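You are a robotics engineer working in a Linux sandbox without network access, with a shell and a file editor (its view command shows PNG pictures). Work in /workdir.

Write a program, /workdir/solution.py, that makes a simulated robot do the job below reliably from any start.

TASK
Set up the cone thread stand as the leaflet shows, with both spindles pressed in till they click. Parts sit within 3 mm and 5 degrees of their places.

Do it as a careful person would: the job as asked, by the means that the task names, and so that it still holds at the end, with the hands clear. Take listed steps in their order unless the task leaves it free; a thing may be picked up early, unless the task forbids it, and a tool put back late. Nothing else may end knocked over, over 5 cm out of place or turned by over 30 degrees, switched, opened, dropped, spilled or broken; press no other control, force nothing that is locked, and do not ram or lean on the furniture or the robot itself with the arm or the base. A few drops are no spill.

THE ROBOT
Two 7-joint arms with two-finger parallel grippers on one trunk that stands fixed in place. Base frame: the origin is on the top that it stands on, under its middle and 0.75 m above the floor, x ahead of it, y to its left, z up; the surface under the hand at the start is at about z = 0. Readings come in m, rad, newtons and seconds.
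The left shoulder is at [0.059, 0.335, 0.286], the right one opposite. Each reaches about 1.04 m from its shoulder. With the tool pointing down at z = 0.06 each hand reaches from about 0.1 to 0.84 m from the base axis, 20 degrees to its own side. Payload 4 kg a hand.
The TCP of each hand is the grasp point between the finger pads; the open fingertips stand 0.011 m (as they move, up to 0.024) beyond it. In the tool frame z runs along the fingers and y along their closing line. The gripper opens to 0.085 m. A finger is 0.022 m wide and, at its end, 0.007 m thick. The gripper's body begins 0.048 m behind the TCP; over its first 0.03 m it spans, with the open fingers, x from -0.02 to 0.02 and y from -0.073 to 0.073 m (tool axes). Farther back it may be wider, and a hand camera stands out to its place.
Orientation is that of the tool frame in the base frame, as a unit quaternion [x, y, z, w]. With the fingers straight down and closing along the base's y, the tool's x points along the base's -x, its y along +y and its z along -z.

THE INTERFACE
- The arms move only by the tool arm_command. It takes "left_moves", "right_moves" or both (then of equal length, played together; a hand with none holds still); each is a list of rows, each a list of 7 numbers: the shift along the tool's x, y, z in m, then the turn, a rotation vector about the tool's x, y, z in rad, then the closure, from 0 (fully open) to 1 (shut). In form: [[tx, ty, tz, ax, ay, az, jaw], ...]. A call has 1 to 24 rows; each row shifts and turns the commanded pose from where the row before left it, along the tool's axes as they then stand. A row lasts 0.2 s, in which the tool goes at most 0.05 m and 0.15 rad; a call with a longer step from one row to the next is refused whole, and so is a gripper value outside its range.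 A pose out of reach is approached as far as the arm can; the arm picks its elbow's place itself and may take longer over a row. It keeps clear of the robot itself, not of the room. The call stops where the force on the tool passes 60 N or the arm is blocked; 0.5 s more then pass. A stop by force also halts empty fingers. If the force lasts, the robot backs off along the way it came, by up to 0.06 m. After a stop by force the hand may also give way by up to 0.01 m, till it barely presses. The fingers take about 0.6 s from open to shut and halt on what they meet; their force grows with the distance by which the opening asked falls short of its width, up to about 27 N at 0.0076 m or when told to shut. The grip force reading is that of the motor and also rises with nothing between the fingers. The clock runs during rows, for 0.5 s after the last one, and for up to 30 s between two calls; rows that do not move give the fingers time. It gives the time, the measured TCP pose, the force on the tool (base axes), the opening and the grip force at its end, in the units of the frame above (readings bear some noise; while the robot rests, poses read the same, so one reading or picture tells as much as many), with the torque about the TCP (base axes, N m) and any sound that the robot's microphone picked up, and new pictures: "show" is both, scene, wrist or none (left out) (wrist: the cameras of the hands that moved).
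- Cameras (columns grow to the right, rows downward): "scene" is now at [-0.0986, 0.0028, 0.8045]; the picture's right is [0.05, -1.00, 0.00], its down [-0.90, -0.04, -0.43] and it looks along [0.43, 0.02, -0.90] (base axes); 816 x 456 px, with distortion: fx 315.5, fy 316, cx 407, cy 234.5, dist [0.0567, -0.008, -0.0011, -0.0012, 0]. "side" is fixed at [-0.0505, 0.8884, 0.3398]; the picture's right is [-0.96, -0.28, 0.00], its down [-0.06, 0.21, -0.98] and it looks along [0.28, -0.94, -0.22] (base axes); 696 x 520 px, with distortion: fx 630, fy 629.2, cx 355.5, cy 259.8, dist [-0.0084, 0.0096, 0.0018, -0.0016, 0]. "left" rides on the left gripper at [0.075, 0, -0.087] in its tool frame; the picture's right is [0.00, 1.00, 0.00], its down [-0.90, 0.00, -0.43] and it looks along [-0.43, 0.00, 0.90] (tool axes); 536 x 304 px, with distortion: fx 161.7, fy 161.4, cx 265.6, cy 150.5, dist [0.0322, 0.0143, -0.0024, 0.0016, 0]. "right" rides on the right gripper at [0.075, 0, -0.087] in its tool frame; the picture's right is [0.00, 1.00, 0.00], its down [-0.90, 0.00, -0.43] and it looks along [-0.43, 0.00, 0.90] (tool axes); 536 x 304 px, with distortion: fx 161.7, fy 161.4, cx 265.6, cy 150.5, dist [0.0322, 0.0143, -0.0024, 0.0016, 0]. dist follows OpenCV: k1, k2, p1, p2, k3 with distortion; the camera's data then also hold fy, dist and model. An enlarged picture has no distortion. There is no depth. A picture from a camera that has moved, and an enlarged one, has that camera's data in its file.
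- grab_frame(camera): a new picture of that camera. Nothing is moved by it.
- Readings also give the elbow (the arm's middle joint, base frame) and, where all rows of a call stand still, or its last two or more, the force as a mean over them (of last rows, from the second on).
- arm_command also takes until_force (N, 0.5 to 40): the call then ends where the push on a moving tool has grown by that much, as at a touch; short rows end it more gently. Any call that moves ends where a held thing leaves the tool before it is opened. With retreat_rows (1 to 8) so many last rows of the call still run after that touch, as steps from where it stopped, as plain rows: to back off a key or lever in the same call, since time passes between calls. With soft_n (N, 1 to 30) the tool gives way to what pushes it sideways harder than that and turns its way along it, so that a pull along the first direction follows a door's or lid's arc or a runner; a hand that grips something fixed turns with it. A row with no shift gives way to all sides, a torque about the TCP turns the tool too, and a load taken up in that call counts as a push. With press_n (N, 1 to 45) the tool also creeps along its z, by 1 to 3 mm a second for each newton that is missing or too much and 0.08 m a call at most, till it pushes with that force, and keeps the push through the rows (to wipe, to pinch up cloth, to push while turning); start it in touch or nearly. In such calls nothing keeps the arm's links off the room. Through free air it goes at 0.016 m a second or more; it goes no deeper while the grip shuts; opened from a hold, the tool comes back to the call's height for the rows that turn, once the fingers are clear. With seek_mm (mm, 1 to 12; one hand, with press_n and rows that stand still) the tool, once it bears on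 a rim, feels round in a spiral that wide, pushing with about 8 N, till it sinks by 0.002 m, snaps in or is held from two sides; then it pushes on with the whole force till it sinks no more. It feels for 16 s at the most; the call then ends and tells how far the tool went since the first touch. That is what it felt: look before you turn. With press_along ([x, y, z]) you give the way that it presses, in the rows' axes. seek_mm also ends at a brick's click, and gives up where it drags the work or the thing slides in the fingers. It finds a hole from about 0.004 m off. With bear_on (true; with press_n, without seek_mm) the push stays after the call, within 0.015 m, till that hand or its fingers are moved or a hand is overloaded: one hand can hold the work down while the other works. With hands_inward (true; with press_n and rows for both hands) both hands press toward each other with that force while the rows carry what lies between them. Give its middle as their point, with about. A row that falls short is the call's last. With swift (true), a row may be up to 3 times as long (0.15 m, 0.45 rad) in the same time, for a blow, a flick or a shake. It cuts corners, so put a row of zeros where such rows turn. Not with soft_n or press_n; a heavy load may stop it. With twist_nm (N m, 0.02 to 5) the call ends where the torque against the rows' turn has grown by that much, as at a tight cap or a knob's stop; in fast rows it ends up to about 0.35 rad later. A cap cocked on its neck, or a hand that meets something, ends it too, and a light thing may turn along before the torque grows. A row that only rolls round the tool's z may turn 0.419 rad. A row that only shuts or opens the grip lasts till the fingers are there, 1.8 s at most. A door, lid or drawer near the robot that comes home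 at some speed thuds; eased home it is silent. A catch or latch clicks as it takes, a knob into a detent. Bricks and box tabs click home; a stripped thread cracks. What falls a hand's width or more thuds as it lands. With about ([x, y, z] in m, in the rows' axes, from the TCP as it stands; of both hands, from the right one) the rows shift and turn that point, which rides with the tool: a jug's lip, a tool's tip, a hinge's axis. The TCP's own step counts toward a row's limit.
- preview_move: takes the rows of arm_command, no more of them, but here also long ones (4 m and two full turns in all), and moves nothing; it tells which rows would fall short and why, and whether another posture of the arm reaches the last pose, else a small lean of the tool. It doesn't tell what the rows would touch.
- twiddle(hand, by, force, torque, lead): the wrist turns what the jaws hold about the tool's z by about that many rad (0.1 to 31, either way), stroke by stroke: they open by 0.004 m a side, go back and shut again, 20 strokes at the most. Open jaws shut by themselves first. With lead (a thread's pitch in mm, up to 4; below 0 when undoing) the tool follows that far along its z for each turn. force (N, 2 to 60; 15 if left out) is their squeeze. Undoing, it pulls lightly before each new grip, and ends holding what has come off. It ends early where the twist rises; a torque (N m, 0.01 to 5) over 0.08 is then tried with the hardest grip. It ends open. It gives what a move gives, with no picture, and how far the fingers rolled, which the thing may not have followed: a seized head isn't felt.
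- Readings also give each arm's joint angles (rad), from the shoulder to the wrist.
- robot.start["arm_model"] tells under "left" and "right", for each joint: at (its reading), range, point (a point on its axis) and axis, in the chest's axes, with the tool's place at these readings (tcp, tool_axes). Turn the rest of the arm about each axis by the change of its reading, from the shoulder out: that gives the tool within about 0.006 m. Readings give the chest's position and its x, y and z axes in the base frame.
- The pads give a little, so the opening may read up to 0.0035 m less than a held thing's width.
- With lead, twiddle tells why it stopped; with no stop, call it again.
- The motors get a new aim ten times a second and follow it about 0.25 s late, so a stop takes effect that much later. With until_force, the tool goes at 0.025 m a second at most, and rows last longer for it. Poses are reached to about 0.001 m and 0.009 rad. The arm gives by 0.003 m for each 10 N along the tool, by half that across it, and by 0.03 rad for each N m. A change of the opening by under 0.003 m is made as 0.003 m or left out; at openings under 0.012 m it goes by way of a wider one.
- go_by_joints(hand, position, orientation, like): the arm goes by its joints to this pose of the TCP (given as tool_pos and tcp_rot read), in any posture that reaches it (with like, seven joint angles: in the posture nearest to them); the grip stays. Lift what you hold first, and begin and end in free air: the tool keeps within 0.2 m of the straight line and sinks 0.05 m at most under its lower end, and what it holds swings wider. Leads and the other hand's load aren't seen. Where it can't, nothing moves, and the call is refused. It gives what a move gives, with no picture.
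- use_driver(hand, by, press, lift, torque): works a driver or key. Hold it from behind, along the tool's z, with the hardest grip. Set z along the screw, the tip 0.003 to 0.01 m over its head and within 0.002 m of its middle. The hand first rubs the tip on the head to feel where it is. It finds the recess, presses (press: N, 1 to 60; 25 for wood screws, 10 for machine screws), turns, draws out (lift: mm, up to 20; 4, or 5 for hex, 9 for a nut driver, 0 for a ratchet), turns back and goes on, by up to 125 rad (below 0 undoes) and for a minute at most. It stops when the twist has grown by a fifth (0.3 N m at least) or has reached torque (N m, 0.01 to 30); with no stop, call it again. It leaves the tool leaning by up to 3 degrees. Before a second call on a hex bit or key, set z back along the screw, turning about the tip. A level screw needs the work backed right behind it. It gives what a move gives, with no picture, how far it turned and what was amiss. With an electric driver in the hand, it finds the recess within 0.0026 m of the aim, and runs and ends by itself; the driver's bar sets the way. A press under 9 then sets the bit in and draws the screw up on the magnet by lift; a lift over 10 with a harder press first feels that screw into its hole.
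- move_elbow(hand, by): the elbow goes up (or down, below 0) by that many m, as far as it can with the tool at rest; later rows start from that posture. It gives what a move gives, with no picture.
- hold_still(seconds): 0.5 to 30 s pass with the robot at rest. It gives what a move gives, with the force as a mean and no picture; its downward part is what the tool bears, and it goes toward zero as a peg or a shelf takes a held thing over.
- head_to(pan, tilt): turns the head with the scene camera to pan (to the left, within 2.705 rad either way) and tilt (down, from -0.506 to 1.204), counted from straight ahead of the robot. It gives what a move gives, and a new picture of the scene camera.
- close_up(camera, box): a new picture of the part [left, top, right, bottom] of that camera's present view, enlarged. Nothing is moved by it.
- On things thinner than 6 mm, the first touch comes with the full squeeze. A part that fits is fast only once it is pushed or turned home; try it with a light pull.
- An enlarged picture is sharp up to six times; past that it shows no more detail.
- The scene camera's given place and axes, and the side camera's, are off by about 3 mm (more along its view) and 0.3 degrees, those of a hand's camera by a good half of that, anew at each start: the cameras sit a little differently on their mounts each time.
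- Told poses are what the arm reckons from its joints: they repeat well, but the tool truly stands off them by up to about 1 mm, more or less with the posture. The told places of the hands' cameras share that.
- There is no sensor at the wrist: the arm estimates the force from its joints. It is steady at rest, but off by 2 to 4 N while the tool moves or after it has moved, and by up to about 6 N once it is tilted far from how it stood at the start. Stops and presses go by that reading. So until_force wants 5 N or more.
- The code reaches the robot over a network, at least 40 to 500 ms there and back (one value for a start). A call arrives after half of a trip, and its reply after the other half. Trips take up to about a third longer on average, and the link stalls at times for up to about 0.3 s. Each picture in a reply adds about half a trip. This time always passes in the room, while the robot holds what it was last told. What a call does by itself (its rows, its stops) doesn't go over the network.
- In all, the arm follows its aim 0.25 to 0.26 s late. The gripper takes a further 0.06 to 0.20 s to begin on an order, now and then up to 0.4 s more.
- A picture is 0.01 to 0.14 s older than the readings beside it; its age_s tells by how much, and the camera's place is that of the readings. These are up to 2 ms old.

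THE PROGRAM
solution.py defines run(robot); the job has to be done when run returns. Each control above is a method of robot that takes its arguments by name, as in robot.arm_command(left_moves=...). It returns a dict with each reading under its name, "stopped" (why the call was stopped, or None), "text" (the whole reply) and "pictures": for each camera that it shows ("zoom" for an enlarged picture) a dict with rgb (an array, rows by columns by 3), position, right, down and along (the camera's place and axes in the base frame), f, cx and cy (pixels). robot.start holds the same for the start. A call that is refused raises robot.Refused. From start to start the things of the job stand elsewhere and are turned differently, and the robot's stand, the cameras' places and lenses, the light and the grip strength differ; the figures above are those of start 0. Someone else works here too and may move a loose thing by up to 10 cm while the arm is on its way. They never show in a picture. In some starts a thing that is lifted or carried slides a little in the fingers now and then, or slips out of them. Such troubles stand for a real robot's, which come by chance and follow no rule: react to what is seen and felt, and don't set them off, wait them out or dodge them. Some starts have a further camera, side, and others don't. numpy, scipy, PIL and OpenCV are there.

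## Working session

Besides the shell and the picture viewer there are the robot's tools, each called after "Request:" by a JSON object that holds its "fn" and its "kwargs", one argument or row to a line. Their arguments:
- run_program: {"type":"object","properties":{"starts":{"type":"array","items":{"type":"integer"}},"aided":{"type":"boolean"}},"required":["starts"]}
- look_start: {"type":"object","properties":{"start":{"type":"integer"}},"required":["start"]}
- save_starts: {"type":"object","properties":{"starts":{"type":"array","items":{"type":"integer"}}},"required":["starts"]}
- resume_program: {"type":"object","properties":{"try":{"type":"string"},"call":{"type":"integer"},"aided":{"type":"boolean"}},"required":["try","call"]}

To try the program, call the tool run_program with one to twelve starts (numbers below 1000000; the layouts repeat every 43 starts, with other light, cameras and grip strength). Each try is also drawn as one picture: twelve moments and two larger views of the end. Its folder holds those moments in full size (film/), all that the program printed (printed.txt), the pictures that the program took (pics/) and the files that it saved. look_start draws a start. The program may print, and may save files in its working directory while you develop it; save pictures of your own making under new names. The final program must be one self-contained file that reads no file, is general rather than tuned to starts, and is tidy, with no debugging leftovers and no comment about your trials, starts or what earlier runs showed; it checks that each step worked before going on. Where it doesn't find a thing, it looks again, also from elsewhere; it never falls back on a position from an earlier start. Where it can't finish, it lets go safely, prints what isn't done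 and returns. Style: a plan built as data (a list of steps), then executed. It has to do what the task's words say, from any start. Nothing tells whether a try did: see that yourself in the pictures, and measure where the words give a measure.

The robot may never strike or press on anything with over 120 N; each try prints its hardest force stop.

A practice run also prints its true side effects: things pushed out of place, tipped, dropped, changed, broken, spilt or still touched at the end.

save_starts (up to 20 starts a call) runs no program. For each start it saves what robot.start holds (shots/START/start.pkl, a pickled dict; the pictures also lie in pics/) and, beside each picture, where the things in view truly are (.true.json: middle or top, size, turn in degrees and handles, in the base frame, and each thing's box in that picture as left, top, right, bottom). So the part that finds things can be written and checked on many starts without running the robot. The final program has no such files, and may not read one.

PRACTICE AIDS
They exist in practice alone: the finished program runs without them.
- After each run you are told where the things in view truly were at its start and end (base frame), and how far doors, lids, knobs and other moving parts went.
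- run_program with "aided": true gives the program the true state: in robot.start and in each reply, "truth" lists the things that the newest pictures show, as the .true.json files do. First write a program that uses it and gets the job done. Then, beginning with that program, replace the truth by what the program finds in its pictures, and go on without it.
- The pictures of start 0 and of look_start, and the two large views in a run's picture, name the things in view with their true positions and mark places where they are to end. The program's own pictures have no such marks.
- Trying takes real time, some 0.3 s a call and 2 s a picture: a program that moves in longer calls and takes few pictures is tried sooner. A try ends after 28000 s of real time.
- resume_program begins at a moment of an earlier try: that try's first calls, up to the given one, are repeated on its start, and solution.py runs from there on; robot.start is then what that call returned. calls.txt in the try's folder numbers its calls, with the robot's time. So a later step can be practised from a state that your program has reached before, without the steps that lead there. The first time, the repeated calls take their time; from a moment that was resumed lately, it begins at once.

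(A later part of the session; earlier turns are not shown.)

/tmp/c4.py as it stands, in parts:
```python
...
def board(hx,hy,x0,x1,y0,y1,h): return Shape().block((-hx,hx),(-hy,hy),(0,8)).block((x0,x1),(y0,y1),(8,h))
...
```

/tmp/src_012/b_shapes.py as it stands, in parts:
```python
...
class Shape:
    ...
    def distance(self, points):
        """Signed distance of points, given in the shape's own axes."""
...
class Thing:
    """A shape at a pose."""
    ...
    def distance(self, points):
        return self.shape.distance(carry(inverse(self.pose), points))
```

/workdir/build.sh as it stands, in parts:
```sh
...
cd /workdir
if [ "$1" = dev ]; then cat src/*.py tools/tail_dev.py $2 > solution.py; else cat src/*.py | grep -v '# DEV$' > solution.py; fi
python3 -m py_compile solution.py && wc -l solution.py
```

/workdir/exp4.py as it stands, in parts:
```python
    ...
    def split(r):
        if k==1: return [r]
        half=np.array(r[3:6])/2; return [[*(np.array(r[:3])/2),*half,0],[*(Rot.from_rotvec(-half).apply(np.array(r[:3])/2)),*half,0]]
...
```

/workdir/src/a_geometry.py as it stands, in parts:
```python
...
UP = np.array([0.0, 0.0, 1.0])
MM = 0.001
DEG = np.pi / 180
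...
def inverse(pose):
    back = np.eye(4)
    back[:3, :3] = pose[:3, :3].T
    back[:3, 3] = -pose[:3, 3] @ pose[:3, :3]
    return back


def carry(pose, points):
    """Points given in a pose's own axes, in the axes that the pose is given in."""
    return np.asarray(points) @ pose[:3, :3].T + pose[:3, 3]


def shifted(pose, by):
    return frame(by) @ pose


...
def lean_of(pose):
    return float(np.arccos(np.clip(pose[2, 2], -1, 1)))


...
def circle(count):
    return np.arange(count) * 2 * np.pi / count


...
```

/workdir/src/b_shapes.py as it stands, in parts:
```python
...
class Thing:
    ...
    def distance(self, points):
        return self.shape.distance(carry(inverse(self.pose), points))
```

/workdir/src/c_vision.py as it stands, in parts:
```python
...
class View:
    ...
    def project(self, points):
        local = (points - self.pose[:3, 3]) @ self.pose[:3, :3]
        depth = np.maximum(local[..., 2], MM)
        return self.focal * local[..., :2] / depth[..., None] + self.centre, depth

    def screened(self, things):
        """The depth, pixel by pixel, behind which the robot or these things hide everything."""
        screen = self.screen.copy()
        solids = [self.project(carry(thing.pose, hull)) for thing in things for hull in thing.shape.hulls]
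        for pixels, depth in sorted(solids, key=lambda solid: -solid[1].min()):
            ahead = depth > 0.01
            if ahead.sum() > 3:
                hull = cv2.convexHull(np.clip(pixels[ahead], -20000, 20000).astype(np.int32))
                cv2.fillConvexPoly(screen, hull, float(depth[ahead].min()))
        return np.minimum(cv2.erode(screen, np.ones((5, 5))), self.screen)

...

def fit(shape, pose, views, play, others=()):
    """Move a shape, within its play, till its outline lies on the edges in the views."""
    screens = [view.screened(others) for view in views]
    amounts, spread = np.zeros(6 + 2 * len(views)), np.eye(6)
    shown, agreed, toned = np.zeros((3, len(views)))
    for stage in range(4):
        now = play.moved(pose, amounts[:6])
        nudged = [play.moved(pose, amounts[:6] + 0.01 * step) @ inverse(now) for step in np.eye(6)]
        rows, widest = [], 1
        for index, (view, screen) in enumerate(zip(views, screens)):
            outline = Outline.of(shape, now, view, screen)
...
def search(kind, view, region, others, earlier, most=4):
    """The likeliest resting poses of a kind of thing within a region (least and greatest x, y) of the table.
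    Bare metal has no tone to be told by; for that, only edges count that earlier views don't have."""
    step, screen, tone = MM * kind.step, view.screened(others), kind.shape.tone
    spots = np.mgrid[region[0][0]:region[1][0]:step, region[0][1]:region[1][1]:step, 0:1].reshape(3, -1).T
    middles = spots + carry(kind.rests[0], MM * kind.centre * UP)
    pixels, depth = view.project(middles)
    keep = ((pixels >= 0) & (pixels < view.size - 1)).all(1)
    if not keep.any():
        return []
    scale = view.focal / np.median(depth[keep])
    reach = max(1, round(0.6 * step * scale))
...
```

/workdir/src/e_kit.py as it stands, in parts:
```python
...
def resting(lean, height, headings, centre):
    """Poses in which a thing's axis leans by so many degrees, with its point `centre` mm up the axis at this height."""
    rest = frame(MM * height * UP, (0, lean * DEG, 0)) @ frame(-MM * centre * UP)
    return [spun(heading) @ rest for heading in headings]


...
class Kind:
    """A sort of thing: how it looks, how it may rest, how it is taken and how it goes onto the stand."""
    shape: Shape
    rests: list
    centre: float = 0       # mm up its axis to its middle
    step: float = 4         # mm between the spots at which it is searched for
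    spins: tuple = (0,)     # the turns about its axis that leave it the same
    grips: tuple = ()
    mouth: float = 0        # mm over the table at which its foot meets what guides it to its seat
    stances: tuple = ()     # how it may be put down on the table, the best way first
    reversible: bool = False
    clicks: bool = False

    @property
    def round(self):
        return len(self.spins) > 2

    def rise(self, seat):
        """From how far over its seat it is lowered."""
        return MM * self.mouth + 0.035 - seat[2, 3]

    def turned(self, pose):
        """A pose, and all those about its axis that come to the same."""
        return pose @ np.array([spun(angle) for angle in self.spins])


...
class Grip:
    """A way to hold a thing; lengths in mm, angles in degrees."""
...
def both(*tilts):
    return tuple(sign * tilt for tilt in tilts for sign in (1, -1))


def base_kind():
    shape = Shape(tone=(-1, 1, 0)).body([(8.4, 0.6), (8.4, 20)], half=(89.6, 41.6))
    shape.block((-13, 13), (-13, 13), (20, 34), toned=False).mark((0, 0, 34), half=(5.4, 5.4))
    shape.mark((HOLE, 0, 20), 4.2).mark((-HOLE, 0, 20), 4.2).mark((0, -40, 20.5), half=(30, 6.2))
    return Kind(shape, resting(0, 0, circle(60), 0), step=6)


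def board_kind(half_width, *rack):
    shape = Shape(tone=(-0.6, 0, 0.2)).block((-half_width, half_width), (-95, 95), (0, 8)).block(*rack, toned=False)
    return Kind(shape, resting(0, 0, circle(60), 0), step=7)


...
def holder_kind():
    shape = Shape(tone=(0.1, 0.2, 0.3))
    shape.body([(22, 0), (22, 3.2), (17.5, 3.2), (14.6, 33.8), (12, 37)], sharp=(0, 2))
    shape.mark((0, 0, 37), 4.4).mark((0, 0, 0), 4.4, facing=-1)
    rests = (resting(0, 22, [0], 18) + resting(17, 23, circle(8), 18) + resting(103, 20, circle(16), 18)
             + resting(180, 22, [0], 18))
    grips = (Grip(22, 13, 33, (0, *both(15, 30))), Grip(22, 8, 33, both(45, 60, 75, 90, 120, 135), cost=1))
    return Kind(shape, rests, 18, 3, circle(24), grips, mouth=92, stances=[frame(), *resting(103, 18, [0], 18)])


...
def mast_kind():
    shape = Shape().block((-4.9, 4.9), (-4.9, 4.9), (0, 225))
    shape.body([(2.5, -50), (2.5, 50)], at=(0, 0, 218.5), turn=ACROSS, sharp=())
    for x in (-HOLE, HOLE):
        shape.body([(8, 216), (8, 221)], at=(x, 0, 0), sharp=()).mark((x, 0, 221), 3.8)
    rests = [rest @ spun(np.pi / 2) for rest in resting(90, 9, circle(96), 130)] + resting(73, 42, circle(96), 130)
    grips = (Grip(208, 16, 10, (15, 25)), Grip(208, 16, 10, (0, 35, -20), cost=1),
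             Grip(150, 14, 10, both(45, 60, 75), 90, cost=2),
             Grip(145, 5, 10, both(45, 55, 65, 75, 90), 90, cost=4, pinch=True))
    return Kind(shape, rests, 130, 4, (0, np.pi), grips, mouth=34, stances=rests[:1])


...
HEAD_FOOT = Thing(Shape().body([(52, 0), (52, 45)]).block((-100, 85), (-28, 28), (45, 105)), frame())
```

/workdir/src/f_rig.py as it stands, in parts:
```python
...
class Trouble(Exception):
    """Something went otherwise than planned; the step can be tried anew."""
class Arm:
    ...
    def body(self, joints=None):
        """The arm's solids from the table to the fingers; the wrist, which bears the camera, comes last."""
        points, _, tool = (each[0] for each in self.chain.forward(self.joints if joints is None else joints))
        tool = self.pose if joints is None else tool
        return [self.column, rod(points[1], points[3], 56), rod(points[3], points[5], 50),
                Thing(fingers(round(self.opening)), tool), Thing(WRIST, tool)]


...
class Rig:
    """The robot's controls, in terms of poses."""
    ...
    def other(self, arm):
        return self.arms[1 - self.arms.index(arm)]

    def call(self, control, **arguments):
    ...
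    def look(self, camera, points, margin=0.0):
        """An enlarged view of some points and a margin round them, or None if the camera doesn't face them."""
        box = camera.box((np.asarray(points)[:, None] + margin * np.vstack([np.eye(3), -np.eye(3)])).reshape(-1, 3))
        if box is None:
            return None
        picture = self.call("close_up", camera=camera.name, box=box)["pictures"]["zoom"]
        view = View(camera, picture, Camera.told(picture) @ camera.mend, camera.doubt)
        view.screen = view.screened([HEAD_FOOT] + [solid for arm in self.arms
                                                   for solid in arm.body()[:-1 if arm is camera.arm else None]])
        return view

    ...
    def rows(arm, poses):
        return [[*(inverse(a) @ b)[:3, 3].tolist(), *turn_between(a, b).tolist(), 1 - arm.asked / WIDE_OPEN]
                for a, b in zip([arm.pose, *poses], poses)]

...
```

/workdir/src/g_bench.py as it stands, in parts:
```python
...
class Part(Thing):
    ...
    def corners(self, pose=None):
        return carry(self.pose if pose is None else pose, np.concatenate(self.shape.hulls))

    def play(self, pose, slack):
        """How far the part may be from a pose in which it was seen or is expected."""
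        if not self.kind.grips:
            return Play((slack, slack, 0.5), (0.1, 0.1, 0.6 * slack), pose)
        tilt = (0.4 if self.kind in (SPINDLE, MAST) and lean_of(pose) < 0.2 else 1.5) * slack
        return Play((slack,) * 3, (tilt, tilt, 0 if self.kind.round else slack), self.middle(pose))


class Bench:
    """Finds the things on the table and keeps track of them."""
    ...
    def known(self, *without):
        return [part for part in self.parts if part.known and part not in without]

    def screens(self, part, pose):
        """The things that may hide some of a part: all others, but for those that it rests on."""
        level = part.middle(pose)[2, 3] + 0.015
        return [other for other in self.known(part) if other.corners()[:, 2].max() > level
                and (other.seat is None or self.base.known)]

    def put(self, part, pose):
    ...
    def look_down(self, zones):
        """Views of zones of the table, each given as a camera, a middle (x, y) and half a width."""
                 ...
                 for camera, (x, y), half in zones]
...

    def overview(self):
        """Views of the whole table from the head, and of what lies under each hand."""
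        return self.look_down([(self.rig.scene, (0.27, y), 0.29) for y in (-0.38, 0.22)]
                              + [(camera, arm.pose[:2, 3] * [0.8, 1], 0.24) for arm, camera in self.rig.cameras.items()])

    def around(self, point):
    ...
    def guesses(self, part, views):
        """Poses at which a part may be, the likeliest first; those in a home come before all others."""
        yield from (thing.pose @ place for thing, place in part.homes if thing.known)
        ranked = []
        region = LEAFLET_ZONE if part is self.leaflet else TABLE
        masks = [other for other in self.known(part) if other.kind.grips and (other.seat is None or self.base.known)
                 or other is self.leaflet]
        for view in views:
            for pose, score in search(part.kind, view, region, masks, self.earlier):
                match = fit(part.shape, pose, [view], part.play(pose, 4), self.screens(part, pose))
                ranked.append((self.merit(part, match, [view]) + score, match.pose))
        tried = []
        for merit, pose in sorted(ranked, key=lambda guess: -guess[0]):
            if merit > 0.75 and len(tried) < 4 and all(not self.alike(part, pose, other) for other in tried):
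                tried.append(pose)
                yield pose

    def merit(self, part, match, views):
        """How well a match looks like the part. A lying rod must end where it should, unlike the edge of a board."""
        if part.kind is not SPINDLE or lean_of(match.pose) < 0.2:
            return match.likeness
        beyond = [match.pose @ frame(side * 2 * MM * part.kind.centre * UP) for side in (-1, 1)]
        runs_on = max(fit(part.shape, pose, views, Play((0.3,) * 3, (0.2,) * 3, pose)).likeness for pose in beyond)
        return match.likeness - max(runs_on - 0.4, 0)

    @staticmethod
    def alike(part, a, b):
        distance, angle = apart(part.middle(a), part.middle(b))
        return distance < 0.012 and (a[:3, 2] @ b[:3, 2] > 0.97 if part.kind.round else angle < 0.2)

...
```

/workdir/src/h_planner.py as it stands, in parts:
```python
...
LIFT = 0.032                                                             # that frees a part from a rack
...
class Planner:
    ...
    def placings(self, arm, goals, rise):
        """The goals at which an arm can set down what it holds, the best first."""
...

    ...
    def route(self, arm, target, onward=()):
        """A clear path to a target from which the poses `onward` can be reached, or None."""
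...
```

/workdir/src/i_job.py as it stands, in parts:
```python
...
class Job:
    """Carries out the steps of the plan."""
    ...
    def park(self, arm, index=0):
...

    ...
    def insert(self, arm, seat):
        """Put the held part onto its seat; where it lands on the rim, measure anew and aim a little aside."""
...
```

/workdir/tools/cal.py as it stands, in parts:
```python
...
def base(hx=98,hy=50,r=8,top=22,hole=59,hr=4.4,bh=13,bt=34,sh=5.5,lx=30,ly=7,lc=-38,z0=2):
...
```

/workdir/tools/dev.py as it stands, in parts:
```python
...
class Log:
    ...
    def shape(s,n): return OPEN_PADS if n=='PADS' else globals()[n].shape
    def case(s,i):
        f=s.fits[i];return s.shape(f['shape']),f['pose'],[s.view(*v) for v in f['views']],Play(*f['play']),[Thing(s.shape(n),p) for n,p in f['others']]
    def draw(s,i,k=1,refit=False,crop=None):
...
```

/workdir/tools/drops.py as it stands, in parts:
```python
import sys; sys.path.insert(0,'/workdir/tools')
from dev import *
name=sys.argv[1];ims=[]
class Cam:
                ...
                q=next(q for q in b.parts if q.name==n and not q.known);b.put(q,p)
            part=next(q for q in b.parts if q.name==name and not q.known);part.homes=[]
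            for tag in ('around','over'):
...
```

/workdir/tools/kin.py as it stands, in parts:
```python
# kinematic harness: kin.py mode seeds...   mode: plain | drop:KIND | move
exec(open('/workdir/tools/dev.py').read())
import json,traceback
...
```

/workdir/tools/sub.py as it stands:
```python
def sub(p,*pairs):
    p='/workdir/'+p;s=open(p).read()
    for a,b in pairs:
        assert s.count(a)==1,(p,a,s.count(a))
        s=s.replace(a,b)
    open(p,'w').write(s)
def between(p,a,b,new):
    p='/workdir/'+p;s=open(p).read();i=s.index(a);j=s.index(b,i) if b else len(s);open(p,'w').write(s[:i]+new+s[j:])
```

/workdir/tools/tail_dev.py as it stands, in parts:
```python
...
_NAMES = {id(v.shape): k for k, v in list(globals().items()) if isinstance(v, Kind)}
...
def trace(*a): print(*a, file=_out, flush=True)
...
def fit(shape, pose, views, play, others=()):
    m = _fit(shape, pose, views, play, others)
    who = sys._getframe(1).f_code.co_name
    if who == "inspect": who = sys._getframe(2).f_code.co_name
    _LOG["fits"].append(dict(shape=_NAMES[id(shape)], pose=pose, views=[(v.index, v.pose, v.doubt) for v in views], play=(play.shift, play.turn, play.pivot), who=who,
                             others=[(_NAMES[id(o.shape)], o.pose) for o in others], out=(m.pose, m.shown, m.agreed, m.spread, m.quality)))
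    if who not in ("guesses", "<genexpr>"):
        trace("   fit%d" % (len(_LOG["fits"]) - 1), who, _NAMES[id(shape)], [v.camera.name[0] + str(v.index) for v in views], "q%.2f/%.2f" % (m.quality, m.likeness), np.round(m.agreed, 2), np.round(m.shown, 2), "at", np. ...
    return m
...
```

```bash
cd /workdir && cat src/h_planner.py | grep -v '^$'
```

```text
# ---------------------------------------------------------------- planning moves
STATIONS = ((0.35, 0.37), (0.30, 0.58), (0.36, 0.14), (0.42, 0.30))      # x, and y to a hand's own side
STANDOFF = frame(-0.08 * UP)                                             # from a grasp, along the tool
LIFT = 0.032                                                             # that frees a part from a rack
LEVERS = np.array([0.5, 0.6, 0.35, 0.5, 0.25, 0.3, 0.12])                # how far each joint moves the hand, per rad
def placed(balls, poses):
    """Balls (x, y, z, radius), carried to each of many poses."""
    centres = balls[:, :3] @ poses[:, :3, :3].transpose(0, 2, 1) + poses[:, None, :3, 3]
    return np.concatenate([centres, np.broadcast_to(balls[:, 3:], (*centres.shape[:2], 1))], 2)
def strung(starts, ends, radius, count):
    centres = np.linspace(starts, ends, count, axis=1)
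    return np.concatenate([centres, np.full((*centres.shape[:2], 1), radius)], 2)
def gaps(balls, things, far=0.03):
    """For each row of balls, its gap to each thing; gaps wider than `far` aren't told apart."""
    table = np.full((len(balls), len(things)), far)
    lows, highs = balls[..., :3] - balls[..., 3:] - far, balls[..., :3] + balls[..., 3:] + far
    lowest, highest = lows.min(1), highs.max(1)
    for index, thing in enumerate(things):
        corners = carry(thing.pose, np.concatenate(thing.shape.hulls))
        low, high = corners.min(0), corners.max(0)
        rows = np.flatnonzero(((lowest < high) & (highest > low)).all(1))
        row, ball = np.nonzero(((lows[rows] < high) & (highs[rows] > low)).all(2))
        if len(row):
            near = balls[rows[row], ball]
            np.minimum.at(table[:, index], rows[row], thing.distance(near[:, :3]) - near[:, 3])
    return table
def gaps_to_line(balls, starts, ends):
    """For each row of balls, its gap to a straight line."""
    span = (ends - starts)[:, None]
    offsets = balls[..., :3] - starts[:, None]
    share = np.clip((offsets * span).sum(2) / (span * span).sum(2), 0, 1)
    return (np.linalg.norm(offsets - share[..., None] * span, axis=2) - balls[..., 3]).min(1)
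@dataclass
class Grasp:
    """A way for one arm to take a part: the pose that the part is taken to be in, and the tool's pose in its axes."""
    arm: Arm
    grip: Grip
    start: np.ndarray
    pose: np.ndarray
    cost: float
    def aim(self, pose):
        """Where the tool goes for the part at a pose."""
        return shifted(pose, self.grip.poise) @ self.pose
    def hold(self, seen):
        """The part's pose in the tool's axes once the fingers have centred it, from where it was seen in them."""
        off = seen @ self.pose
        return frame(off[:3, 3] * [1, 0, 1], turn_between(frame(), off) * [0, 1, 0]) @ inverse(self.pose)
class Planner:
    """Chooses grasps and paths that the arms can reach and that keep clear of everything."""
    def __init__(self, rig, bench):
        self.rig, self.bench = rig, bench
    def station(self, arm, index=0):
        """A pose in which a hand waits, clear of the work, and looks down on the table."""
        x, out = STATIONS[index]
        if index == 0 and self.bench.base.known:
            out = max(out, arm.side * self.bench.base.pose[1, 3] + 0.31)
        return frame((x, arm.side * out, 0.37)) @ DOWN
    def posture(self, arm, tools, flip=False):
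        count = len(tools)
        return arm.chain.solve(tools, arm.chain.postures(tools, np.zeros(count), np.full(count, flip)))
    def room(self, arm, tools, joints, opening, things, other_joints=None):
        """For each pose, the gaps of hand and arm to the table, to the robot's own body and to each thing."""
        points = arm.chain.forward(joints)[0]
        hand = placed(np.vstack([fingers(round(opening)).balls, WRIST.balls]), tools)
        links = np.concatenate([strung(points[:, 1], points[:, 3], 0.056, 8)[:, 2:],
                                strung(points[:, 3], points[:, 5], 0.05, 7)], 1)
        whole = np.concatenate([hand, links], 1)
        body = np.column_stack([gaps(hand, [arm.column]), gaps_to_line(hand, points[:, 1], points[:, 3]) - 0.056,
                                gaps(whole, self.rig.head + self.rig.other(arm).body(other_joints))])
        return np.column_stack([(whole[..., 2] - whole[..., 3]).min(1), body.min(1) - 3 * MM, gaps(whole, things)])
    def rate(self, arm, tools, opening, things, rise, part=None):
        """What each tool pose costs in awkwardness and tightness; infinite where the hand can't get to it,
        back off from it or rise from it. The `part` is in the way too, but for the rise."""
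        costs = np.full(len(tools), np.inf)
        waiting = self.posture(self.rig.other(arm), self.station(self.rig.other(arm))[None])[0][0]
        every = things + [part] * bool(part)
        stages = [(tools, every), (tools @ STANDOFF, every)]
        stages += [(shifted(tools, height * UP), things) for height in np.arange(rise, 0.01, -0.04)]
        for flip in (False, True):
            rows = np.flatnonzero(tools[:, 2, 2] < 0.15)
            seeds, cost = arm.chain.postures(tools, np.zeros(len(tools)), np.full(len(tools), flip)), np.zeros(len(tools))
            for poses, obstacles in stages:
                if len(rows):
                    joints, reached = arm.chain.solve(poses[rows], seeds[rows])
                    keep = reached & (arm.chain.margin(joints) > 0.05)
                    rows, joints = rows[keep], joints[keep]
                if len(rows):
                    room = self.room(arm, poses[rows], joints, opening, obstacles, waiting)
                    cost[rows] = np.maximum(cost[rows], 2 * (np.clip(1 - room[:, 1:] / 0.025, 0, 1) ** 2).sum(1)
                                            + 5 * np.maximum(0.4 - arm.chain.margin(joints), 0))
                    seeds[rows] = joints if poses is tools else seeds[rows]
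                    rows = rows[room.min(1) > 0.5 * MM]
            cost += (2 * flip + 1 + tools[:, 2, 2] + 5 * np.maximum(0.5 - np.abs(seeds[:, 5]), 0)
                     + 0.12 * np.abs(seeds - arm.joints).max(1) + 0.3 * np.abs(seeds[:, 4])
                     + 7 * np.maximum(-arm.side * tools[:, 1, 3] - 0.08, 0))
            costs[rows] = np.minimum(costs[rows], cost[rows])
        return costs
    def rate_placing(self, arm, goals, rise, grips, width, things):
        """As rate, for tool poses in a part's axes (rows) and goals at which it is let go (columns).
        Those that the hand hides from the head cost more."""
        tools = (goals @ grips[:, None]).reshape(-1, 4, 4)
        hand = placed(np.vstack([fingers(round(width)).balls, WRIST.balls]), tools)
        hidden = gaps_to_line(hand, np.tile(goals[:, :3, 3], (len(grips), 1)), self.rig.scene.pose[None, :3, 3])
        costs = self.rate(arm, tools, width + RELEASE, things, rise) + np.clip(1 - hidden / 0.02, 0, 1)
        return costs.reshape(len(grips), -1)
    def grasps(self, part, goals, rise=LIFT, ignored=None, starts=None):
        """The ways to take a part, where it is or from other starts, that let it be set down at one of the goals;
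        the best first."""
        others, there = self.bench.known(part, ignored), part if starts is None else None
        starts = part.guises() if there else starts
        found = []
        for arm, grip in itertools.product(self.rig.arms, part.kind.grips):
            poses = np.array([grip.pose(tilt) for tilt in grip.tilts])
            tools = (shifted(starts, grip.poise) @ poses[:, None]).reshape(-1, 4, 4)
            costs = self.rate(arm, tools, grip.opening, others, LIFT, there) + 4 * np.abs(tools[:, 2, 1])
            shut = placed(fingers(round(grip.width)).balls, tools)
            costs[np.column_stack([(shut[..., 2] - shut[..., 3]).min(1), gaps(shut, others)]).min(1) < 0.5 * MM] = np.inf
            costs = costs.reshape(len(poses), -1) + grip.cost
            rows = np.isfinite(costs).any(1)
            if rows.any() and len(goals):
                costs[rows] += self.rate_placing(arm, goals, rise, poses[rows], grip.width, others).min(1)[:, None]
                found += [Grasp(arm, grip, starts[column], poses[row], costs[row, column])
                          for row, column in np.argwhere(np.isfinite(costs))]
        return sorted(found, key=lambda grasp: grasp.cost)
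    def placings(self, arm, goals, rise):
        """The goals at which an arm can set down what it holds, the best first."""
        if not len(goals):
            return []
        costs = self.rate_placing(arm, goals, rise, inverse(arm.hold)[None], arm.gripped, self.bench.known(arm.part))[0]
        return [goals[index] for index in np.argsort(costs) if np.isfinite(costs[index])]
    def loose(self, part):
        """The other parts that lie about on the table, the nearest first."""
        others = [other for other in self.bench.known(part) if other.kind.grips and other.seat is None and not other.racked]
        return sorted(others, key=lambda other: apart(other.pose, part.pose)[0])
    def on_seat(self, part, goal):
        """A loose part that takes up the room that a part needs at its goal, if there is one."""
        balls = placed(part.shape.balls, np.array([shifted(goal, height * UP) for height in (0, 0.03, 0.06)]))
        return next((other for other in self.loose(part) if gaps(balls, [other]).min() < 5 * MM), None)
    def spare_places(self, part, stance, goal=None):
        """Poses in which a part could be put down in a stance, on free table between the kit's outer ends;
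        if there are any, those from which it is easy to take on to its goal."""
        things = self.bench.known()
        sides = [thing.pose[1, 3] for thing in things if thing is not self.bench.leaflet]
        spots = np.mgrid[0.14:0.45:0.02, max(min(sides) - 0.25, -0.55):max(sides):0.02, 0:1].reshape(3, -1).T
        room = gaps(np.column_stack([spots, np.zeros(len(spots))])[:, None], things, far=0.1).min(1)
        reach = np.min([np.abs(np.linalg.norm((spots - arm.chain.shoulder)[:, :2], axis=1) - 0.38)
                        for arm in self.rig.arms], 0)
        chosen = []
        for spot in spots[np.argsort(0.3 * reach + 0.1 * np.abs(spots[:, 1]) - room)]:
            if len(chosen) < 7 and all(np.linalg.norm(spot - other) > 0.08 for other in chosen):
                chosen.append(spot)
        places = np.array([frame(spot + 2 * MM * UP, heading * UP) @ stance @ spun(spin)
                           for spot in chosen for heading in circle(12) for spin in (0, np.pi)])
        places = places[gaps(placed(part.shape.balls, places), self.bench.known(part)).min(1) > 0.015]
        if goal is None or not len(places):
            return places
        onward = self.grasps(part, part.kind.turned(goal), part.kind.rise(goal), starts=places)
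        easy = np.array([grasp.start for grasp in onward if grasp.cost < onward[0].cost + 2] or places)
        return places[(np.abs(places[:, None] - easy)[..., 2:] < MM).all((2, 3)).any(1)]
    @staticmethod
    def track(arm, start, poses):
        """The joint angles that an arm takes along a path from a posture, or None if it can't follow it."""
        joints, limit = [start], np.clip(arm.chain.margin(start) - 0.005, -0.02, 0.02)
        for pose in poses:
            (angles,), (reached,) = arm.chain.solve(pose[None], joints[-1][None], 8)
            if not reached or arm.chain.margin(angles) < limit or np.abs(angles - joints[-1]).max() > 0.6:
                return None
            joints.append(angles)
        return np.array(joints[1:])
    def clearance(self, arm, joints):
        """As room, for rows of joint angles, and counting what the hand holds; gives the tool's poses too."""
        tools, things = arm.chain.forward(joints)[2], self.bench.known(arm.part)
        room = self.room(arm, tools, joints, arm.opening, things)
        if arm.part:
            load = placed(arm.part.shape.balls, tools @ arm.hold)
            body = gaps(load, [arm.column, *self.rig.head, *self.rig.other(arm).body()]).min(1)
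            room = np.minimum(room, np.column_stack([(load[..., 2] - load[..., 3]).min(1), body, gaps(load, things)]))
        return tools, room
    @staticmethod
    def vias(arm, joints, span):
        """A posture, and others within a span above and round it through which the arm may leave or reach it."""
        count = int(650 * span ** 2)
        rng, spread = np.random.default_rng(0), np.linspace(0, 1, count)[:, None]
        seeds = joints + spread * rng.normal(size=(count, 7)) * [0, 0, 0, 0, 0.25, 0.3, 0.3]
        tools, tool = arm.chain.forward(seeds)[2], arm.chain.forward(joints)[2][0]
        backward = rng.random((count, 1))
        ways = (1 - backward) * UP - backward * tool[:3, 2] + spread * rng.normal(size=(count, 3)) * [0.9, 0.9, 0]
        tools[:, :3, 3] = tool[:3, 3] + rng.uniform(0.03, span, (count, 1)) * unit(ways)
        return np.vstack([joints, np.clip(arm.chain.solve(tools, seeds)[0], arm.chain.low + 0.1, arm.chain.high - 0.1)])
    def ways(self, arm, end, lowest, span):
        """Clear ways by the joints to a posture, of three straight legs, the best first; as tool poses and their gaps.
        The gap that a pose should keep grows with its distance from both ends; a way costs more the less it keeps."""
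        ends, end_room = self.clearance(arm, np.array([arm.joints, end]))
        slope, ample, price = np.array([(0.7, lowest, 5), (0.05, 0.015, 20)] + [(0.15, 0.025, 30)] * (len(end_room.T) - 2)).T
        least = np.minimum(end_room - MM, 0)
        def tightness(starts, stops, count):
            tools, room = self.clearance(arm, np.linspace(starts, stops, count).reshape(-1, 7))
            away = np.linalg.norm((tools[:, None] - ends)[..., :3, :] * [0.05, 0.05, 0.05, 1], axis=(2, 3))
            wanted = np.minimum((least + slope * away[..., None]).min(1), ample)
            costs = np.where(room < np.minimum(wanted, 0.25 * wanted), np.inf, price * np.maximum(wanted - room, 0))
            return costs.max(1).reshape(count, -1).max(0)
        outs, ins = self.vias(arm, arm.joints, span), self.vias(arm, end, span)
        leaving, arriving = (tightness(vias[0], vias, 10) + np.linalg.norm((vias - vias[0]) * LEVERS, axis=1)
                             for vias in (outs, ins))
        costs = leaving[:, None] + np.linalg.norm((outs[:, None] - ins) * LEVERS, axis=2) + arriving
        checked = np.zeros(costs.shape, bool)
        while checked.sum() < 60 and np.isfinite(costs.min()):
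            a, b = np.unravel_index(costs.argmin(), costs.shape)
            if checked[a, b]:
                joints = np.vstack([joint_line(*pair) for pair in itertools.pairwise([outs[0], outs[a], ins[b], end])])
                tools, room = self.clearance(arm, joints)
                yield tools, room[:, 1:].min(1)
            extra = 1 if checked[a, b] else tightness(outs[a], ins[b], len(joint_line(outs[a], ins[b])))[0]
            for alike in (costs[a], costs[:, b]):
                alike += 0.25 * min(extra, 0.4)
            costs[a, b], checked[a, b] = np.inf if checked[a, b] else costs[a, b] + extra, True
    def route(self, arm, target, onward=()):
        """A clear path to a target from which the poses `onward` can be reached, or None."""
        lowest = 0.1 if self.bench.leaflet.known else 0.29
        ends = [joints[0] for joints, reached in (self.posture(arm, target[None], flip) for flip in (False, True))
                if reached[0] and self.passable(arm, joints[0], [target], onward)]
        ends.sort(key=lambda joints: np.abs(joints - arm.joints).sum())
        for span, end in itertools.product((0.28, 0.5), ends):
            for tools, room in itertools.islice(self.ways(arm, end, lowest, span), 6):
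                path = thinned([arm.pose, *tools[1:-1], target], np.clip(room[1:], 0.012, 0.03 if arm.part else 0.04))
                if self.passable(arm, arm.joints, path, onward) and self.rig.reaches(arm, [*path, *onward]):
                    return path
        return None
    def passable(self, arm, start, path, onward):
        """Whether the arm can follow a path from a posture without touching anything, and go on from there;
        only then may what it holds meet other things."""
        joints = self.track(arm, start, [*path, *onward])
        if joints is None:
            return False
        room = self.clearance(arm, np.vstack([start, joints[:len(path)]]))[1]
        bare = self.room(arm, np.array([*path, *onward]), joints, arm.opening, self.bench.known(arm.part))
        return (room > np.minimum(room[0] - MM, 0)).all() and bare[len(path) - 1:].min() > 0
def joint_line(start, stop):
    return np.linspace(start, stop, 2 + int(np.abs(stop - start) @ LEVERS / 0.03))
def thinned(poses, strides):
    """A path through poses, after the first, in steps of about the stride that is given for each stretch."""
    sizes = [max(distance / stride, angle / min(4 * stride, 0.14))
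             for (distance, angle), stride in zip(map(apart, poses, poses[1:]), strides)]
    run = np.concatenate([[0], np.cumsum(sizes) + 1e-9 * np.arange(1, len(poses))])
    marks = np.interp(np.linspace(0, run[-1], int(np.ceil(run[-1])) + 1)[1:], run, np.arange(len(poses)))
    return [blend(poses[int(mark - 1e-9)], poses[int(mark - 1e-9) + 1], mark - int(mark - 1e-9)) for mark in marks]
```

```bash
cd /workdir && cat > /tmp/e.py <<'E'
import sys; sys.path.insert(0,'/workdir/tools')
from sub import *
between('src/g_bench.py','''        for view in views:
            for pose, score in search''','''    def merit''','''        for view in views:
            for pose, score in search(part.kind, view, region, masks, self.earlier):
                match = fit(part.shape, pose, [view], part.play(pose, 4), self.screens(part, pose))
                ranked.append((self.merit(part, match, [view]) + score, match.pose, view))
        tried = []
        for merit, pose, view in sorted(ranked, key=lambda guess: -guess[0]):
            if merit > 0.75 and len(tried) < 4 and all(not self.alike(part, pose, other) for other in tried):
                tried.append(pose)
                yield from self.on_top(part, pose, view)
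                yield pose

    def on_top(self, part, pose, view):
        """Where else a part seen at a pose may be: nearer to the camera, on top of the base or a board."""
        middle = part.middle(pose)[:3, 3]
        sight = (view.pose[:3, 3] - middle) / (view.pose[2, 3] - middle[2])
        for thing in self.known(part) if part.kind.grips else []:
            raised = shifted(pose, (thing.kind.deck - 4) * MM * sight)
            if thing.kind.deck and thing.distance(part.middle(raised)[:3, 3] * [1, 1, 0] + 4 * MM * UP) < 5 * MM:
                yield raised

''')
sub('src/e_kit.py',
('''    reversible: bool = False
''','''    deck: float = 0         # mm over the table of a flat top on which other things may lie
    reversible: bool = False
'''),
('resting(0, 0, circle(60), 0), step=6)','resting(0, 0, circle(60), 0), step=6, deck=20)'),
('resting(0, 0, circle(60), 0), step=7)','resting(0, 0, circle(60), 0), step=7, deck=8)'),
('''    rests = (resting(0, 22, [0], 18) + resting(17, 23, circle(8), 18) + resting(103, 20, circle(16), 18)
             + resting(180, 22, [0], 18))
''','''    rests = resting(0, 22, [0], 18) + resting(17, 23, circle(8), 18) + resting(180, 22, [0], 18)
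    rests += [rest for lean in (85, 103, 121) for rest in resting(lean, 21, circle(16), 18)]
'''))
E
python3 /tmp/e.py; export OMP_NUM_THREADS=1; (timeout 400 python3 tools/drops.py spindle 1,3,9,10,13,22,26;timeout 400 python3 tools/drops.py holder 1,3,9,10,13,22,26) > /tmp/o1.txt 2>&1 & timeout 550 python3 tools/drops.py mast 1,3,10,13 > /tmp/o2.txt 2>&1; wait; cat /tmp/o1.txt /tmp/o2.txt
```

```text
1 0 around [0.423 0.189 0.009] 82 1s ([-1.0, 1.0, -1.0], 97)
1 0 over [0.423 0.189 0.009] 82 2s ([-1.0, 1.0, -1.0], 97)
1 1 around [0.435 0.195 0.015] 85 1s False
1 1 over [0.435 0.195 0.015] 85 2s False
3 0 around [0.332 0.115 0.004] 90 1s ([1.0, 2.0, 1.0], 91)
3 0 over [0.332 0.115 0.004] 90 1s ([2.0, 3.0, 1.0], 90)
3 1 around [0.349 0.118 0.004] 90 1s ([-3.0, 3.0, 3.0], 91)
3 1 over [0.349 0.118 0.004] 90 2s ([-3.0, 3.0, 3.0], 90)
9 0 around [0.347 0.144 0.01 ] 99 1s ([-0.0, -0.0, -2.0], 81)
9 0 over [0.347 0.144 0.01 ] 99 2s ([0.0, 1.0, -1.0], 82)
9 1 around [0.374 0.217 0.012] 90 1s ([0.0, 1.0, 0.0], 91)
9 1 over [0.374 0.217 0.012] 90 2s ([0.0, 1.0, 0.0], 91)
10 0 around [0.341 0.108 0.004] 90 1s ([1.0, 0.0, -2.0], 90)
10 0 over [0.341 0.108 0.004] 90 2s ([1.0, 1.0, -5.0], 90)
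10 1 around [0.3   0.186 0.012] 90 1s False
10 1 over [0.3   0.186 0.012] 90 2s False
13 0 around [0.373 0.2   0.012] 90 1s ([1.0, 0.0, -0.0], 90)
13 0 over [0.373 0.2   0.012] 90 2s ([1.0, 0.0, 1.0], 91)
13 1 around [0.267 0.031 0.024] 90 1s False
13 1 over [0.267 0.031 0.024] 90 2s False
22 0 around [0.092 0.14  0.004] 90 1s ([1.0, -0.0, 1.0], 90)
22 0 over [0.092 0.14  0.004] 90 2s ([0.0, 1.0, -0.0], 90)
22 1 around [0.4   0.197 0.004] 90 1s ([-4.0, -0.0, 3.0], 90)
22 1 over [0.4   0.197 0.004] 90 2s ([2.0, 0.0, 2.0], 90)
26 0 around [0.418 0.116 0.004] 90 1s ([1.0, 1.0, 3.0], 90)
26 0 over [0.418 0.116 0.004] 90 2s ([1.0, 1.0, 3.0], 90)
26 1 around [0.375 0.139 0.004] 90 1s ([2.0, 2.0, 6.0], 90)
26 1 over [0.375 0.139 0.004] 90 2s ([2.0, 3.0, 7.0], 90)
3 2 around [0.315 0.147 0.019] 0 1s ([1.0, 1.0, -1.0], 0)
3 2 over [0.315 0.147 0.019] 0 8s ([1.0, 1.0, -1.0], 0)
10 2 around [0.219 0.145 0.02 ] 124 1s ([1.0, -0.0, -0.0], 128)
10 2 over [0.219 0.145 0.02 ] 124 8s ([0.0, -0.0, -1.0], 125)
13 2 around [0.295 0.122 0.017] 103 1s ([1.0, -0.0, 0.0], 102)
13 2 over [0.295 0.122 0.017] 103 8s False
22 2 around [0.263 0.094 0.017] 103 1s ([2.0, -0.0, 2.0], 102)
22 2 over [0.263 0.094 0.017] 103 9s ([2.0, -0.0, 1.0], 103)
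26 2 around [0.315 0.1   0.017] 103 1s ([1.0, 1.0, 1.0], 102)
26 2 over [0.315 0.1   0.017] 103 8s ([1.0, 1.0, 1.0], 102)
1 2 around [ 0.355 -0.09   0.049] 71 9s ([1.0, 1.0, -1.0], 71)
1 2 over [ 0.355 -0.09   0.049] 71 21s ([1.0, 0.0, -1.0], 71)
3 3 around [ 0.377 -0.169  0.013] 90 9s ([-1.0, 2.0, -2.0], 90)
3 3 over [ 0.377 -0.169  0.013] 90 18s ([-1.0, 2.0, -2.0], 90)
10 3 around [ 0.258 -0.034  0.025] 90 8s ([-1.0, 3.0, -2.0], 90)
10 3 over [ 0.258 -0.034  0.025] 90 19s ([-1.0, 3.0, -2.0], 90)
13 3 around [ 0.287 -0.077  0.01 ] 88 8s ([1.0, 2.0, -3.0], 88)
13 3 over [ 0.287 -0.077  0.01 ] 88 17s ([1.0, 2.0, -3.0], 88)
```

```bash
cd /workdir && cat >> tools/drops.py <<'E'
E
sed -i 's|^name=sys.argv\[1\];ims=\[\]|name=sys.argv[1];ims=[]\nif len(sys.argv)>3:\n    import dev\n    _m=Bench.merit\n    def mm(s,part,match,views):\n        r=_m(s,part,match,views)\n        if match.likeness>0.5: print("     ",[v.index for v in views],"q%.2f l%.2f m%.2f"%(match.quality,match.likeness,r),match.shown,part.middle(match.pose)[:3,3])\n        return r\n    Bench.merit=mm|' tools/drops.py; OMP_NUM_THREADS=1 python3 tools/drops.py spindle 10,13 v | cut -c1-150 | awk '/^10 0/{p=1;next} /^13 0/{p=1;next} p' | head -60
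```

```text
      [33] q0.51 l0.51 m0.51 [0.467] [0.332 0.093 0.009]
      [34] q0.86 l0.86 m0.86 [0.97] [0.335 0.109 0.008]
      [34] q0.80 l0.80 m0.80 [0.724] [0.335 0.129 0.009]
      [34] q0.58 l0.58 m0.58 [1.] [0.331 0.087 0.009]
      [35] q0.78 l0.78 m0.78 [0.91] [0.343 0.111 0.008]
      [35] q0.63 l0.63 m0.63 [0.915] [0.34  0.111 0.007]
      [35] q0.66 l0.66 m0.66 [0.688] [0.345 0.133 0.009]
      [35] q0.52 l0.52 m0.52 [1.] [0.341 0.087 0.009]
      [39, 40] q0.84 l0.84 m0.84 [1.    0.942] [ 0.342  0.109 -0.001]
      [51] q0.86 l0.86 m0.86 [0.953] [0.331 0.11  0.012]
      [52] q0.95 l0.95 m0.90 [0.466] [ 0.265 -0.06   0.007]
10 1 around [0.3   0.186 0.012] 90 1s False
      [47] q0.51 l0.51 m0.51 [0.467] [0.332 0.093 0.009]
10 1 over [0.3   0.186 0.012] 90 1s False
      [37] q0.82 l0.73 m0.73 [0.357] [0.372 0.2   0.008]
      [37] q0.51 l0.51 m0.33 [0.598] [0.392 0.209 0.008]
      [38] q0.82 l0.78 m0.78 [0.384] [0.375 0.202 0.008]
      [39, 40] q0.75 l0.75 m0.75 [1. 1.] [0.374 0.2   0.012]
      [34] q0.95 l0.88 m0.88 [0.369] [0.377 0.202 0.007]
      [34] q0.58 l0.58 m0.57 [0.639] [0.405 0.214 0.008]
      [35] q0.81 l0.69 m0.69 [0.34] [0.372 0.2   0.008]
      [35] q0.51 l0.51 m0.51 [0.566] [0.392 0.209 0.008]
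      [39, 40] q0.76 l0.76 m0.76 [1. 1.] [0.374 0.2   0.013]
13 1 around [0.267 0.031 0.024] 90 1s False
13 1 over [0.267 0.031 0.024] 90 2s False
```

```bash
cd /workdir && cat > /tmp/e.py <<'E'
import sys; sys.path.insert(0,'/workdir/tools')
from sub import *
sub('src/b_shapes.py',('''        return self.shape.distance(carry(inverse(self.pose), points))
''','''        return self.shape.distance(carry(inverse(self.pose), points))


def hulls_of(things):
    """The corners of each solid of some things, where they are."""
    return [carry(thing.pose, hull) for thing in things for hull in thing.shape.hulls]
'''))
sub('src/c_vision.py',('''    def screened(self, things):
        """The depth, pixel by pixel, behind which the robot or these things hide everything."""
        screen = self.screen.copy()
        solids = [self.project(carry(thing.pose, hull)) for thing in things for hull in thing.shape.hulls]
        for pixels, depth in sorted(solids, key=lambda solid: -solid[1].min()):''','''    def screened(self, hulls):
        """The depth, pixel by pixel, behind which the robot or these solids hide everything."""
        screen = self.screen.copy()
        for pixels, depth in sorted(map(self.project, hulls), key=lambda solid: -solid[1].min()):'''),
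('''def fit(shape, pose, views, play, others=()):''','''def fit(shape, pose, views, play, hulls=()):'''),
('''[view.screened(others) for view in views]''','''[view.screened(hulls) for view in views]'''),
('''MM * kind.step, view.screened(others), kind''','''MM * kind.step, view.screened(hulls_of(others)), kind'''))
sub('src/f_rig.py',('''        view.screen = view.screened([HEAD_FOOT] + [solid for arm in self.arms
                                                   for solid in arm.body()[:-1 if arm is camera.arm else None]])
''','''        solids = [solid for arm in self.arms for solid in arm.body()[:-1 if arm is camera.arm else None]]
        view.screen = view.screened(hulls_of([HEAD_FOOT, *solids]))
'''))
sub('src/g_bench.py',('''        """The things that may hide some of a part: all others, but for those that it rests on."""
        level = part.middle(pose)[2, 3] + 0.015
        return [other for other in self.known(part) if other.corners()[:, 2].max() > level
                and (other.seat is None or self.base.known)]
''','''        """The solids that may hide some of a part: all those of other things, but for what it may rest on."""
        others = [other for other in self.known(part) if other.seat is None or self.base.known]
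        return [hull for hull in hulls_of(others) if hull[:, 2].max() > part.middle(pose)[2, 3] + 0.015]
'''))
sub('src/h_planner.py',('''corners = carry(thing.pose, np.concatenate(thing.shape.hulls))''','''corners = np.concatenate(hulls_of([thing]))'''))
sub('tools/tail_dev.py',('''others=[(_NAMES[id(o.shape)], o.pose) for o in others]''','''hulls=[h.astype(np.float32) for h in others]'''))
sub('tools/dev.py',('''[Thing(s.shape(n),p) for n,p in f['others']]''','''f['hulls'] if 'hulls' in f else hulls_of([Thing(s.shape(n),p) for n,p in f['others']])'''))
E
python3 /tmp/e.py; grep -n "screened\|screens(" src/*.py tools/*.py | cut -c1-140; export OMP_NUM_THREADS=1; (timeout 400 python3 tools/drops.py spindle 1,3,9,10,13,22,26) > /tmp/o1.txt 2>&1 & (timeout 400 python3 tools/drops.py holder 1,3,9,10,13,22,26;timeout 550 python3 tools/drops.py mast 1,10) > /tmp/o2.txt 2>&1; wait; cat /tmp/o1.txt /tmp/o2.txt
```

```text
src/c_vision.py:29:    def screened(self, hulls):
src/c_vision.py:181:    screens = [view.screened(hulls) for view in views]
src/c_vision.py:240:    step, screen, tone = MM * kind.step, view.screened(hulls_of(others)), kind.shape.tone
src/f_rig.py:116:        view.screen = view.screened(hulls_of([HEAD_FOOT, *solids]))
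src/g_bench.py:66:    def screens(self, part, pose):
src/g_bench.py:99:        return fit(part.shape, pose, views, part.play(pose, slack), self.screens(part, pose)), views
src/g_bench.py:134:                match = fit(part.shape, pose, [view], part.play(pose, 4), self.screens(part, pose))
src/g_bench.py:205:        match = fit(BASE.shape, pose, [view], Play((slack,) * 3, (0.3, 0.3, 0.8), pose), self.screens(self.base, pose))
src/g_bench.py:228:            matches.append(fit(part.shape, part.pose, views, wider, self.screens(part, part.pose)))
tools/dev.py:48:            v.screen=v.screened(ot);ims.append(overlay(v,[(sh,out.pose if refit else s.fits[i]['out'][0],(255,0,255))],k,cro
tools/tune.py:9:                for v in vs: v.screen=v.screened(ot)
1 0 around [0.423 0.189 0.009] 82 1s ([-0.0, 1.0, 0.0], 94)
1 0 over [0.423 0.189 0.009] 82 2s ([-1.0, 1.0, 1.0], 90)
1 1 around [0.435 0.195 0.015] 85 2s False
1 1 over [0.435 0.195 0.015] 85 2s False
3 0 around [0.332 0.115 0.004] 90 2s ([1.0, 2.0, 1.0], 91)
3 0 over [0.332 0.115 0.004] 90 2s ([2.0, 3.0, 1.0], 90)
3 1 around [0.349 0.118 0.004] 90 1s ([-3.0, 3.0, 3.0], 91)
3 1 over [0.349 0.118 0.004] 90 2s ([-3.0, 3.0, 3.0], 90)
9 0 around [0.347 0.144 0.01 ] 99 1s ([-0.0, 0.0, -1.0], 81)
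9 0 over [0.347 0.144 0.01 ] 99 2s ([0.0, 1.0, -2.0], 83)
9 1 around [0.374 0.217 0.012] 90 1s ([-0.0, 0.0, 0.0], 89)
9 1 over [0.374 0.217 0.012] 90 2s ([0.0, 0.0, 0.0], 89)
10 0 around [0.341 0.108 0.004] 90 1s ([2.0, 0.0, -0.0], 90)
10 0 over [0.341 0.108 0.004] 90 2s ([1.0, -0.0, -2.0], 91)
10 1 around [0.3   0.186 0.012] 90 1s ([-3.0, 2.0, 0.0], 89)
10 1 over [0.3   0.186 0.012] 90 2s ([-2.0, 1.0, 1.0], 91)
13 0 around [0.373 0.2   0.012] 90 1s ([1.0, 0.0, 1.0], 91)
13 0 over [0.373 0.2   0.012] 90 2s ([1.0, 0.0, 1.0], 91)
13 1 around [0.267 0.031 0.024] 90 1s ([1.0, 0.0, 0.0], 90)
13 1 over [0.267 0.031 0.024] 90 2s ([0.0, -0.0, -0.0], 90)
22 0 around [0.092 0.14  0.004] 90 1s ([1.0, -0.0, 1.0], 90)
22 0 over [0.092 0.14  0.004] 90 2s ([0.0, 1.0, -0.0], 90)
22 1 around [0.4   0.197 0.004] 90 1s ([2.0, -0.0, 1.0], 90)
22 1 over [0.4   0.197 0.004] 90 2s ([2.0, 0.0, 2.0], 90)
26 0 around [0.418 0.116 0.004] 90 1s ([1.0, 1.0, 3.0], 90)
26 0 over [0.418 0.116 0.004] 90 2s ([1.0, 1.0, 3.0], 90)
26 1 around [0.375 0.139 0.004] 90 1s ([1.0, 1.0, 3.0], 91)
26 1 over [0.375 0.139 0.004] 90 2s ([2.0, 2.0, 6.0], 89)
3 2 around [0.315 0.147 0.019] 0 1s ([1.0, 1.0, -1.0], 0)
3 2 over [0.315 0.147 0.019] 0 9s ([1.0, 1.0, -1.0], 0)
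10 2 around [0.219 0.145 0.02 ] 124 1s ([1.0, -0.0, -0.0], 128)
10 2 over [0.219 0.145 0.02 ] 124 8s ([0.0, -0.0, -1.0], 125)
13 2 around [0.295 0.122 0.017] 103 1s ([1.0, -0.0, 0.0], 102)
13 2 over [0.295 0.122 0.017] 103 8s False
22 2 around [0.263 0.094 0.017] 103 1s ([2.0, -0.0, 2.0], 102)
22 2 over [0.263 0.094 0.017] 103 9s ([2.0, -0.0, 1.0], 103)
26 2 around [0.315 0.1   0.017] 103 1s ([1.0, 1.0, 1.0], 102)
26 2 over [0.315 0.1   0.017] 103 8s ([1.0, 1.0, 1.0], 102)
1 2 around [ 0.355 -0.09   0.049] 71 8s ([1.0, 1.0, -1.0], 71)
1 2 over [ 0.355 -0.09   0.049] 71 20s ([1.0, 0.0, -1.0], 71)
10 3 around [ 0.258 -0.034  0.025] 90 8s ([-1.0, 3.0, -2.0], 90)
10 3 over [ 0.258 -0.034  0.025] 90 19s ([-1.0, 3.0, -2.0], 90)
```

```bash
cd /workdir && cat > /tmp/e.py <<'E'
import sys; sys.path.insert(0,'/workdir/tools')
from sub import *
sub('src/g_bench.py',('''        return self.look_down([(self.rig.scene, (0.27, y), 0.29) for y in (-0.38, 0.22)]
                              + [(camera, arm.pose[:2, 3] * [0.8, 1], 0.24) for arm, camera in self.rig.cameras.items()])
''','''        zones = [(self.rig.scene, (0.27, y), 0.29) for y in (-0.38, 0.22)]
        zones += [(camera, arm.pose[:2, 3] * [0.8, 1], 0.24) for arm, camera in self.rig.cameras.items()]
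        views = self.look_down(zones)
        self.earlier = self.earlier or views
        return views
'''),
('masks, self.earlier)','masks, self.earlier if part.seen else [])'))
sub('src/e_kit.py',('''             Grip(150, 14, 10, both(45, 60, 75), 90, cost=2),
''','''             Grip(150, 14, 10, both(45, 60, 75), 90, cost=2), Grip(150, 14, 10, both(60, 75, 90), cost=3),
'''))
sub('tools/drops.py',("part.homes=[]","part.homes=[];part.seen=True"))
E
python3 /tmp/e.py; cat > tools/inject.py <<'E'
_call3 = Rig.call
def _call4(self, control, **kw):
    r = _call3(self, control, **kw)
    if r.get("truth"): self.truth = r["truth"]
    return r
Rig.call = _call4
_bring = Job.bring
_DROPPED = set()
def _bring2(self, arm, goals, rise):
    part, rig, pl = arm.part, self.rig, self.planner
    if part.name in _DROPPED or part.name not in INJECT or rise == LIFT: return _bring(self, arm, goals, rise)
    _DROPPED.add(part.name)
    self.park(rig.other(arm))
    rng = np.random.default_rng(int(abs(rig.robot.start["left_tool_pos"][0]) * 1e4) + len(_DROPPED) + SEED)
    g = pl.placings(arm, goals, rise)[0]
    path = pl.route(arm, shifted(g @ inverse(arm.hold), rise * UP))
    k = int(len(path) * rng.uniform(0.15, 0.8)); rows = rig.rows(arm, path[:k + 2])
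    for row in rows[max(k - 2, 0):]: row[6] = 1 - min(arm.gripped + 20, 85) / 85
    arm.part = None; arm.asked = min(arm.gripped + 20, 85)
    for f in range(0, len(rows), 24): rig.call("arm_command", **{arm.name + "_moves": rows[f:f + 24]})
    part.pose = arm.pose @ arm.hold; part.known = False
    raise Trouble("INJECTED drop of " + part.name)
Job.bring = _bring2
_spot = Bench.spot
def _spot2(self, part, views):
    ok = _spot(self, part, views)
    if part.name in _DROPPED:
        t = [(t["centre"], t["tilt"]) for t in self.rig.call("grab_frame", camera="scene").get("truth") or [] if part.name.split()[-1] in t["name"] and "board" not in t["name"]]
        trace("  spot", part.name, ok, np.round(part.middle()[:3, 3], 3), round(lean_of(part.pose) / DEG), t)
    return ok
Bench.spot = _spot2
E
(cat tools/inject.py; echo 'INJECT=("spindle","mast"); SEED=0') > /tmp/exp.py; ./build.sh dev /tmp/exp.py; cat tools/t.sh
```

```text
1900 solution.py
#!/bin/bash
# t.sh RUN_start : compact trace on stdout
sed -E 's/ +/ /g; s/q \[[^]]*\]//; s/cpu=[0-9]+//; s/\{.until_force.: 7\}/uf/; s/stopped in row ([0-9]+) \([a-z]+ hand\): (.{25}).*/STOP\1 \2/; s/\[ /[/g; s/ \{\}//' /workdir/runs/$1/trace.txt | grep -v -E "preview|register|genexpr" | awk '/surveyed/{f=1} f'
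```

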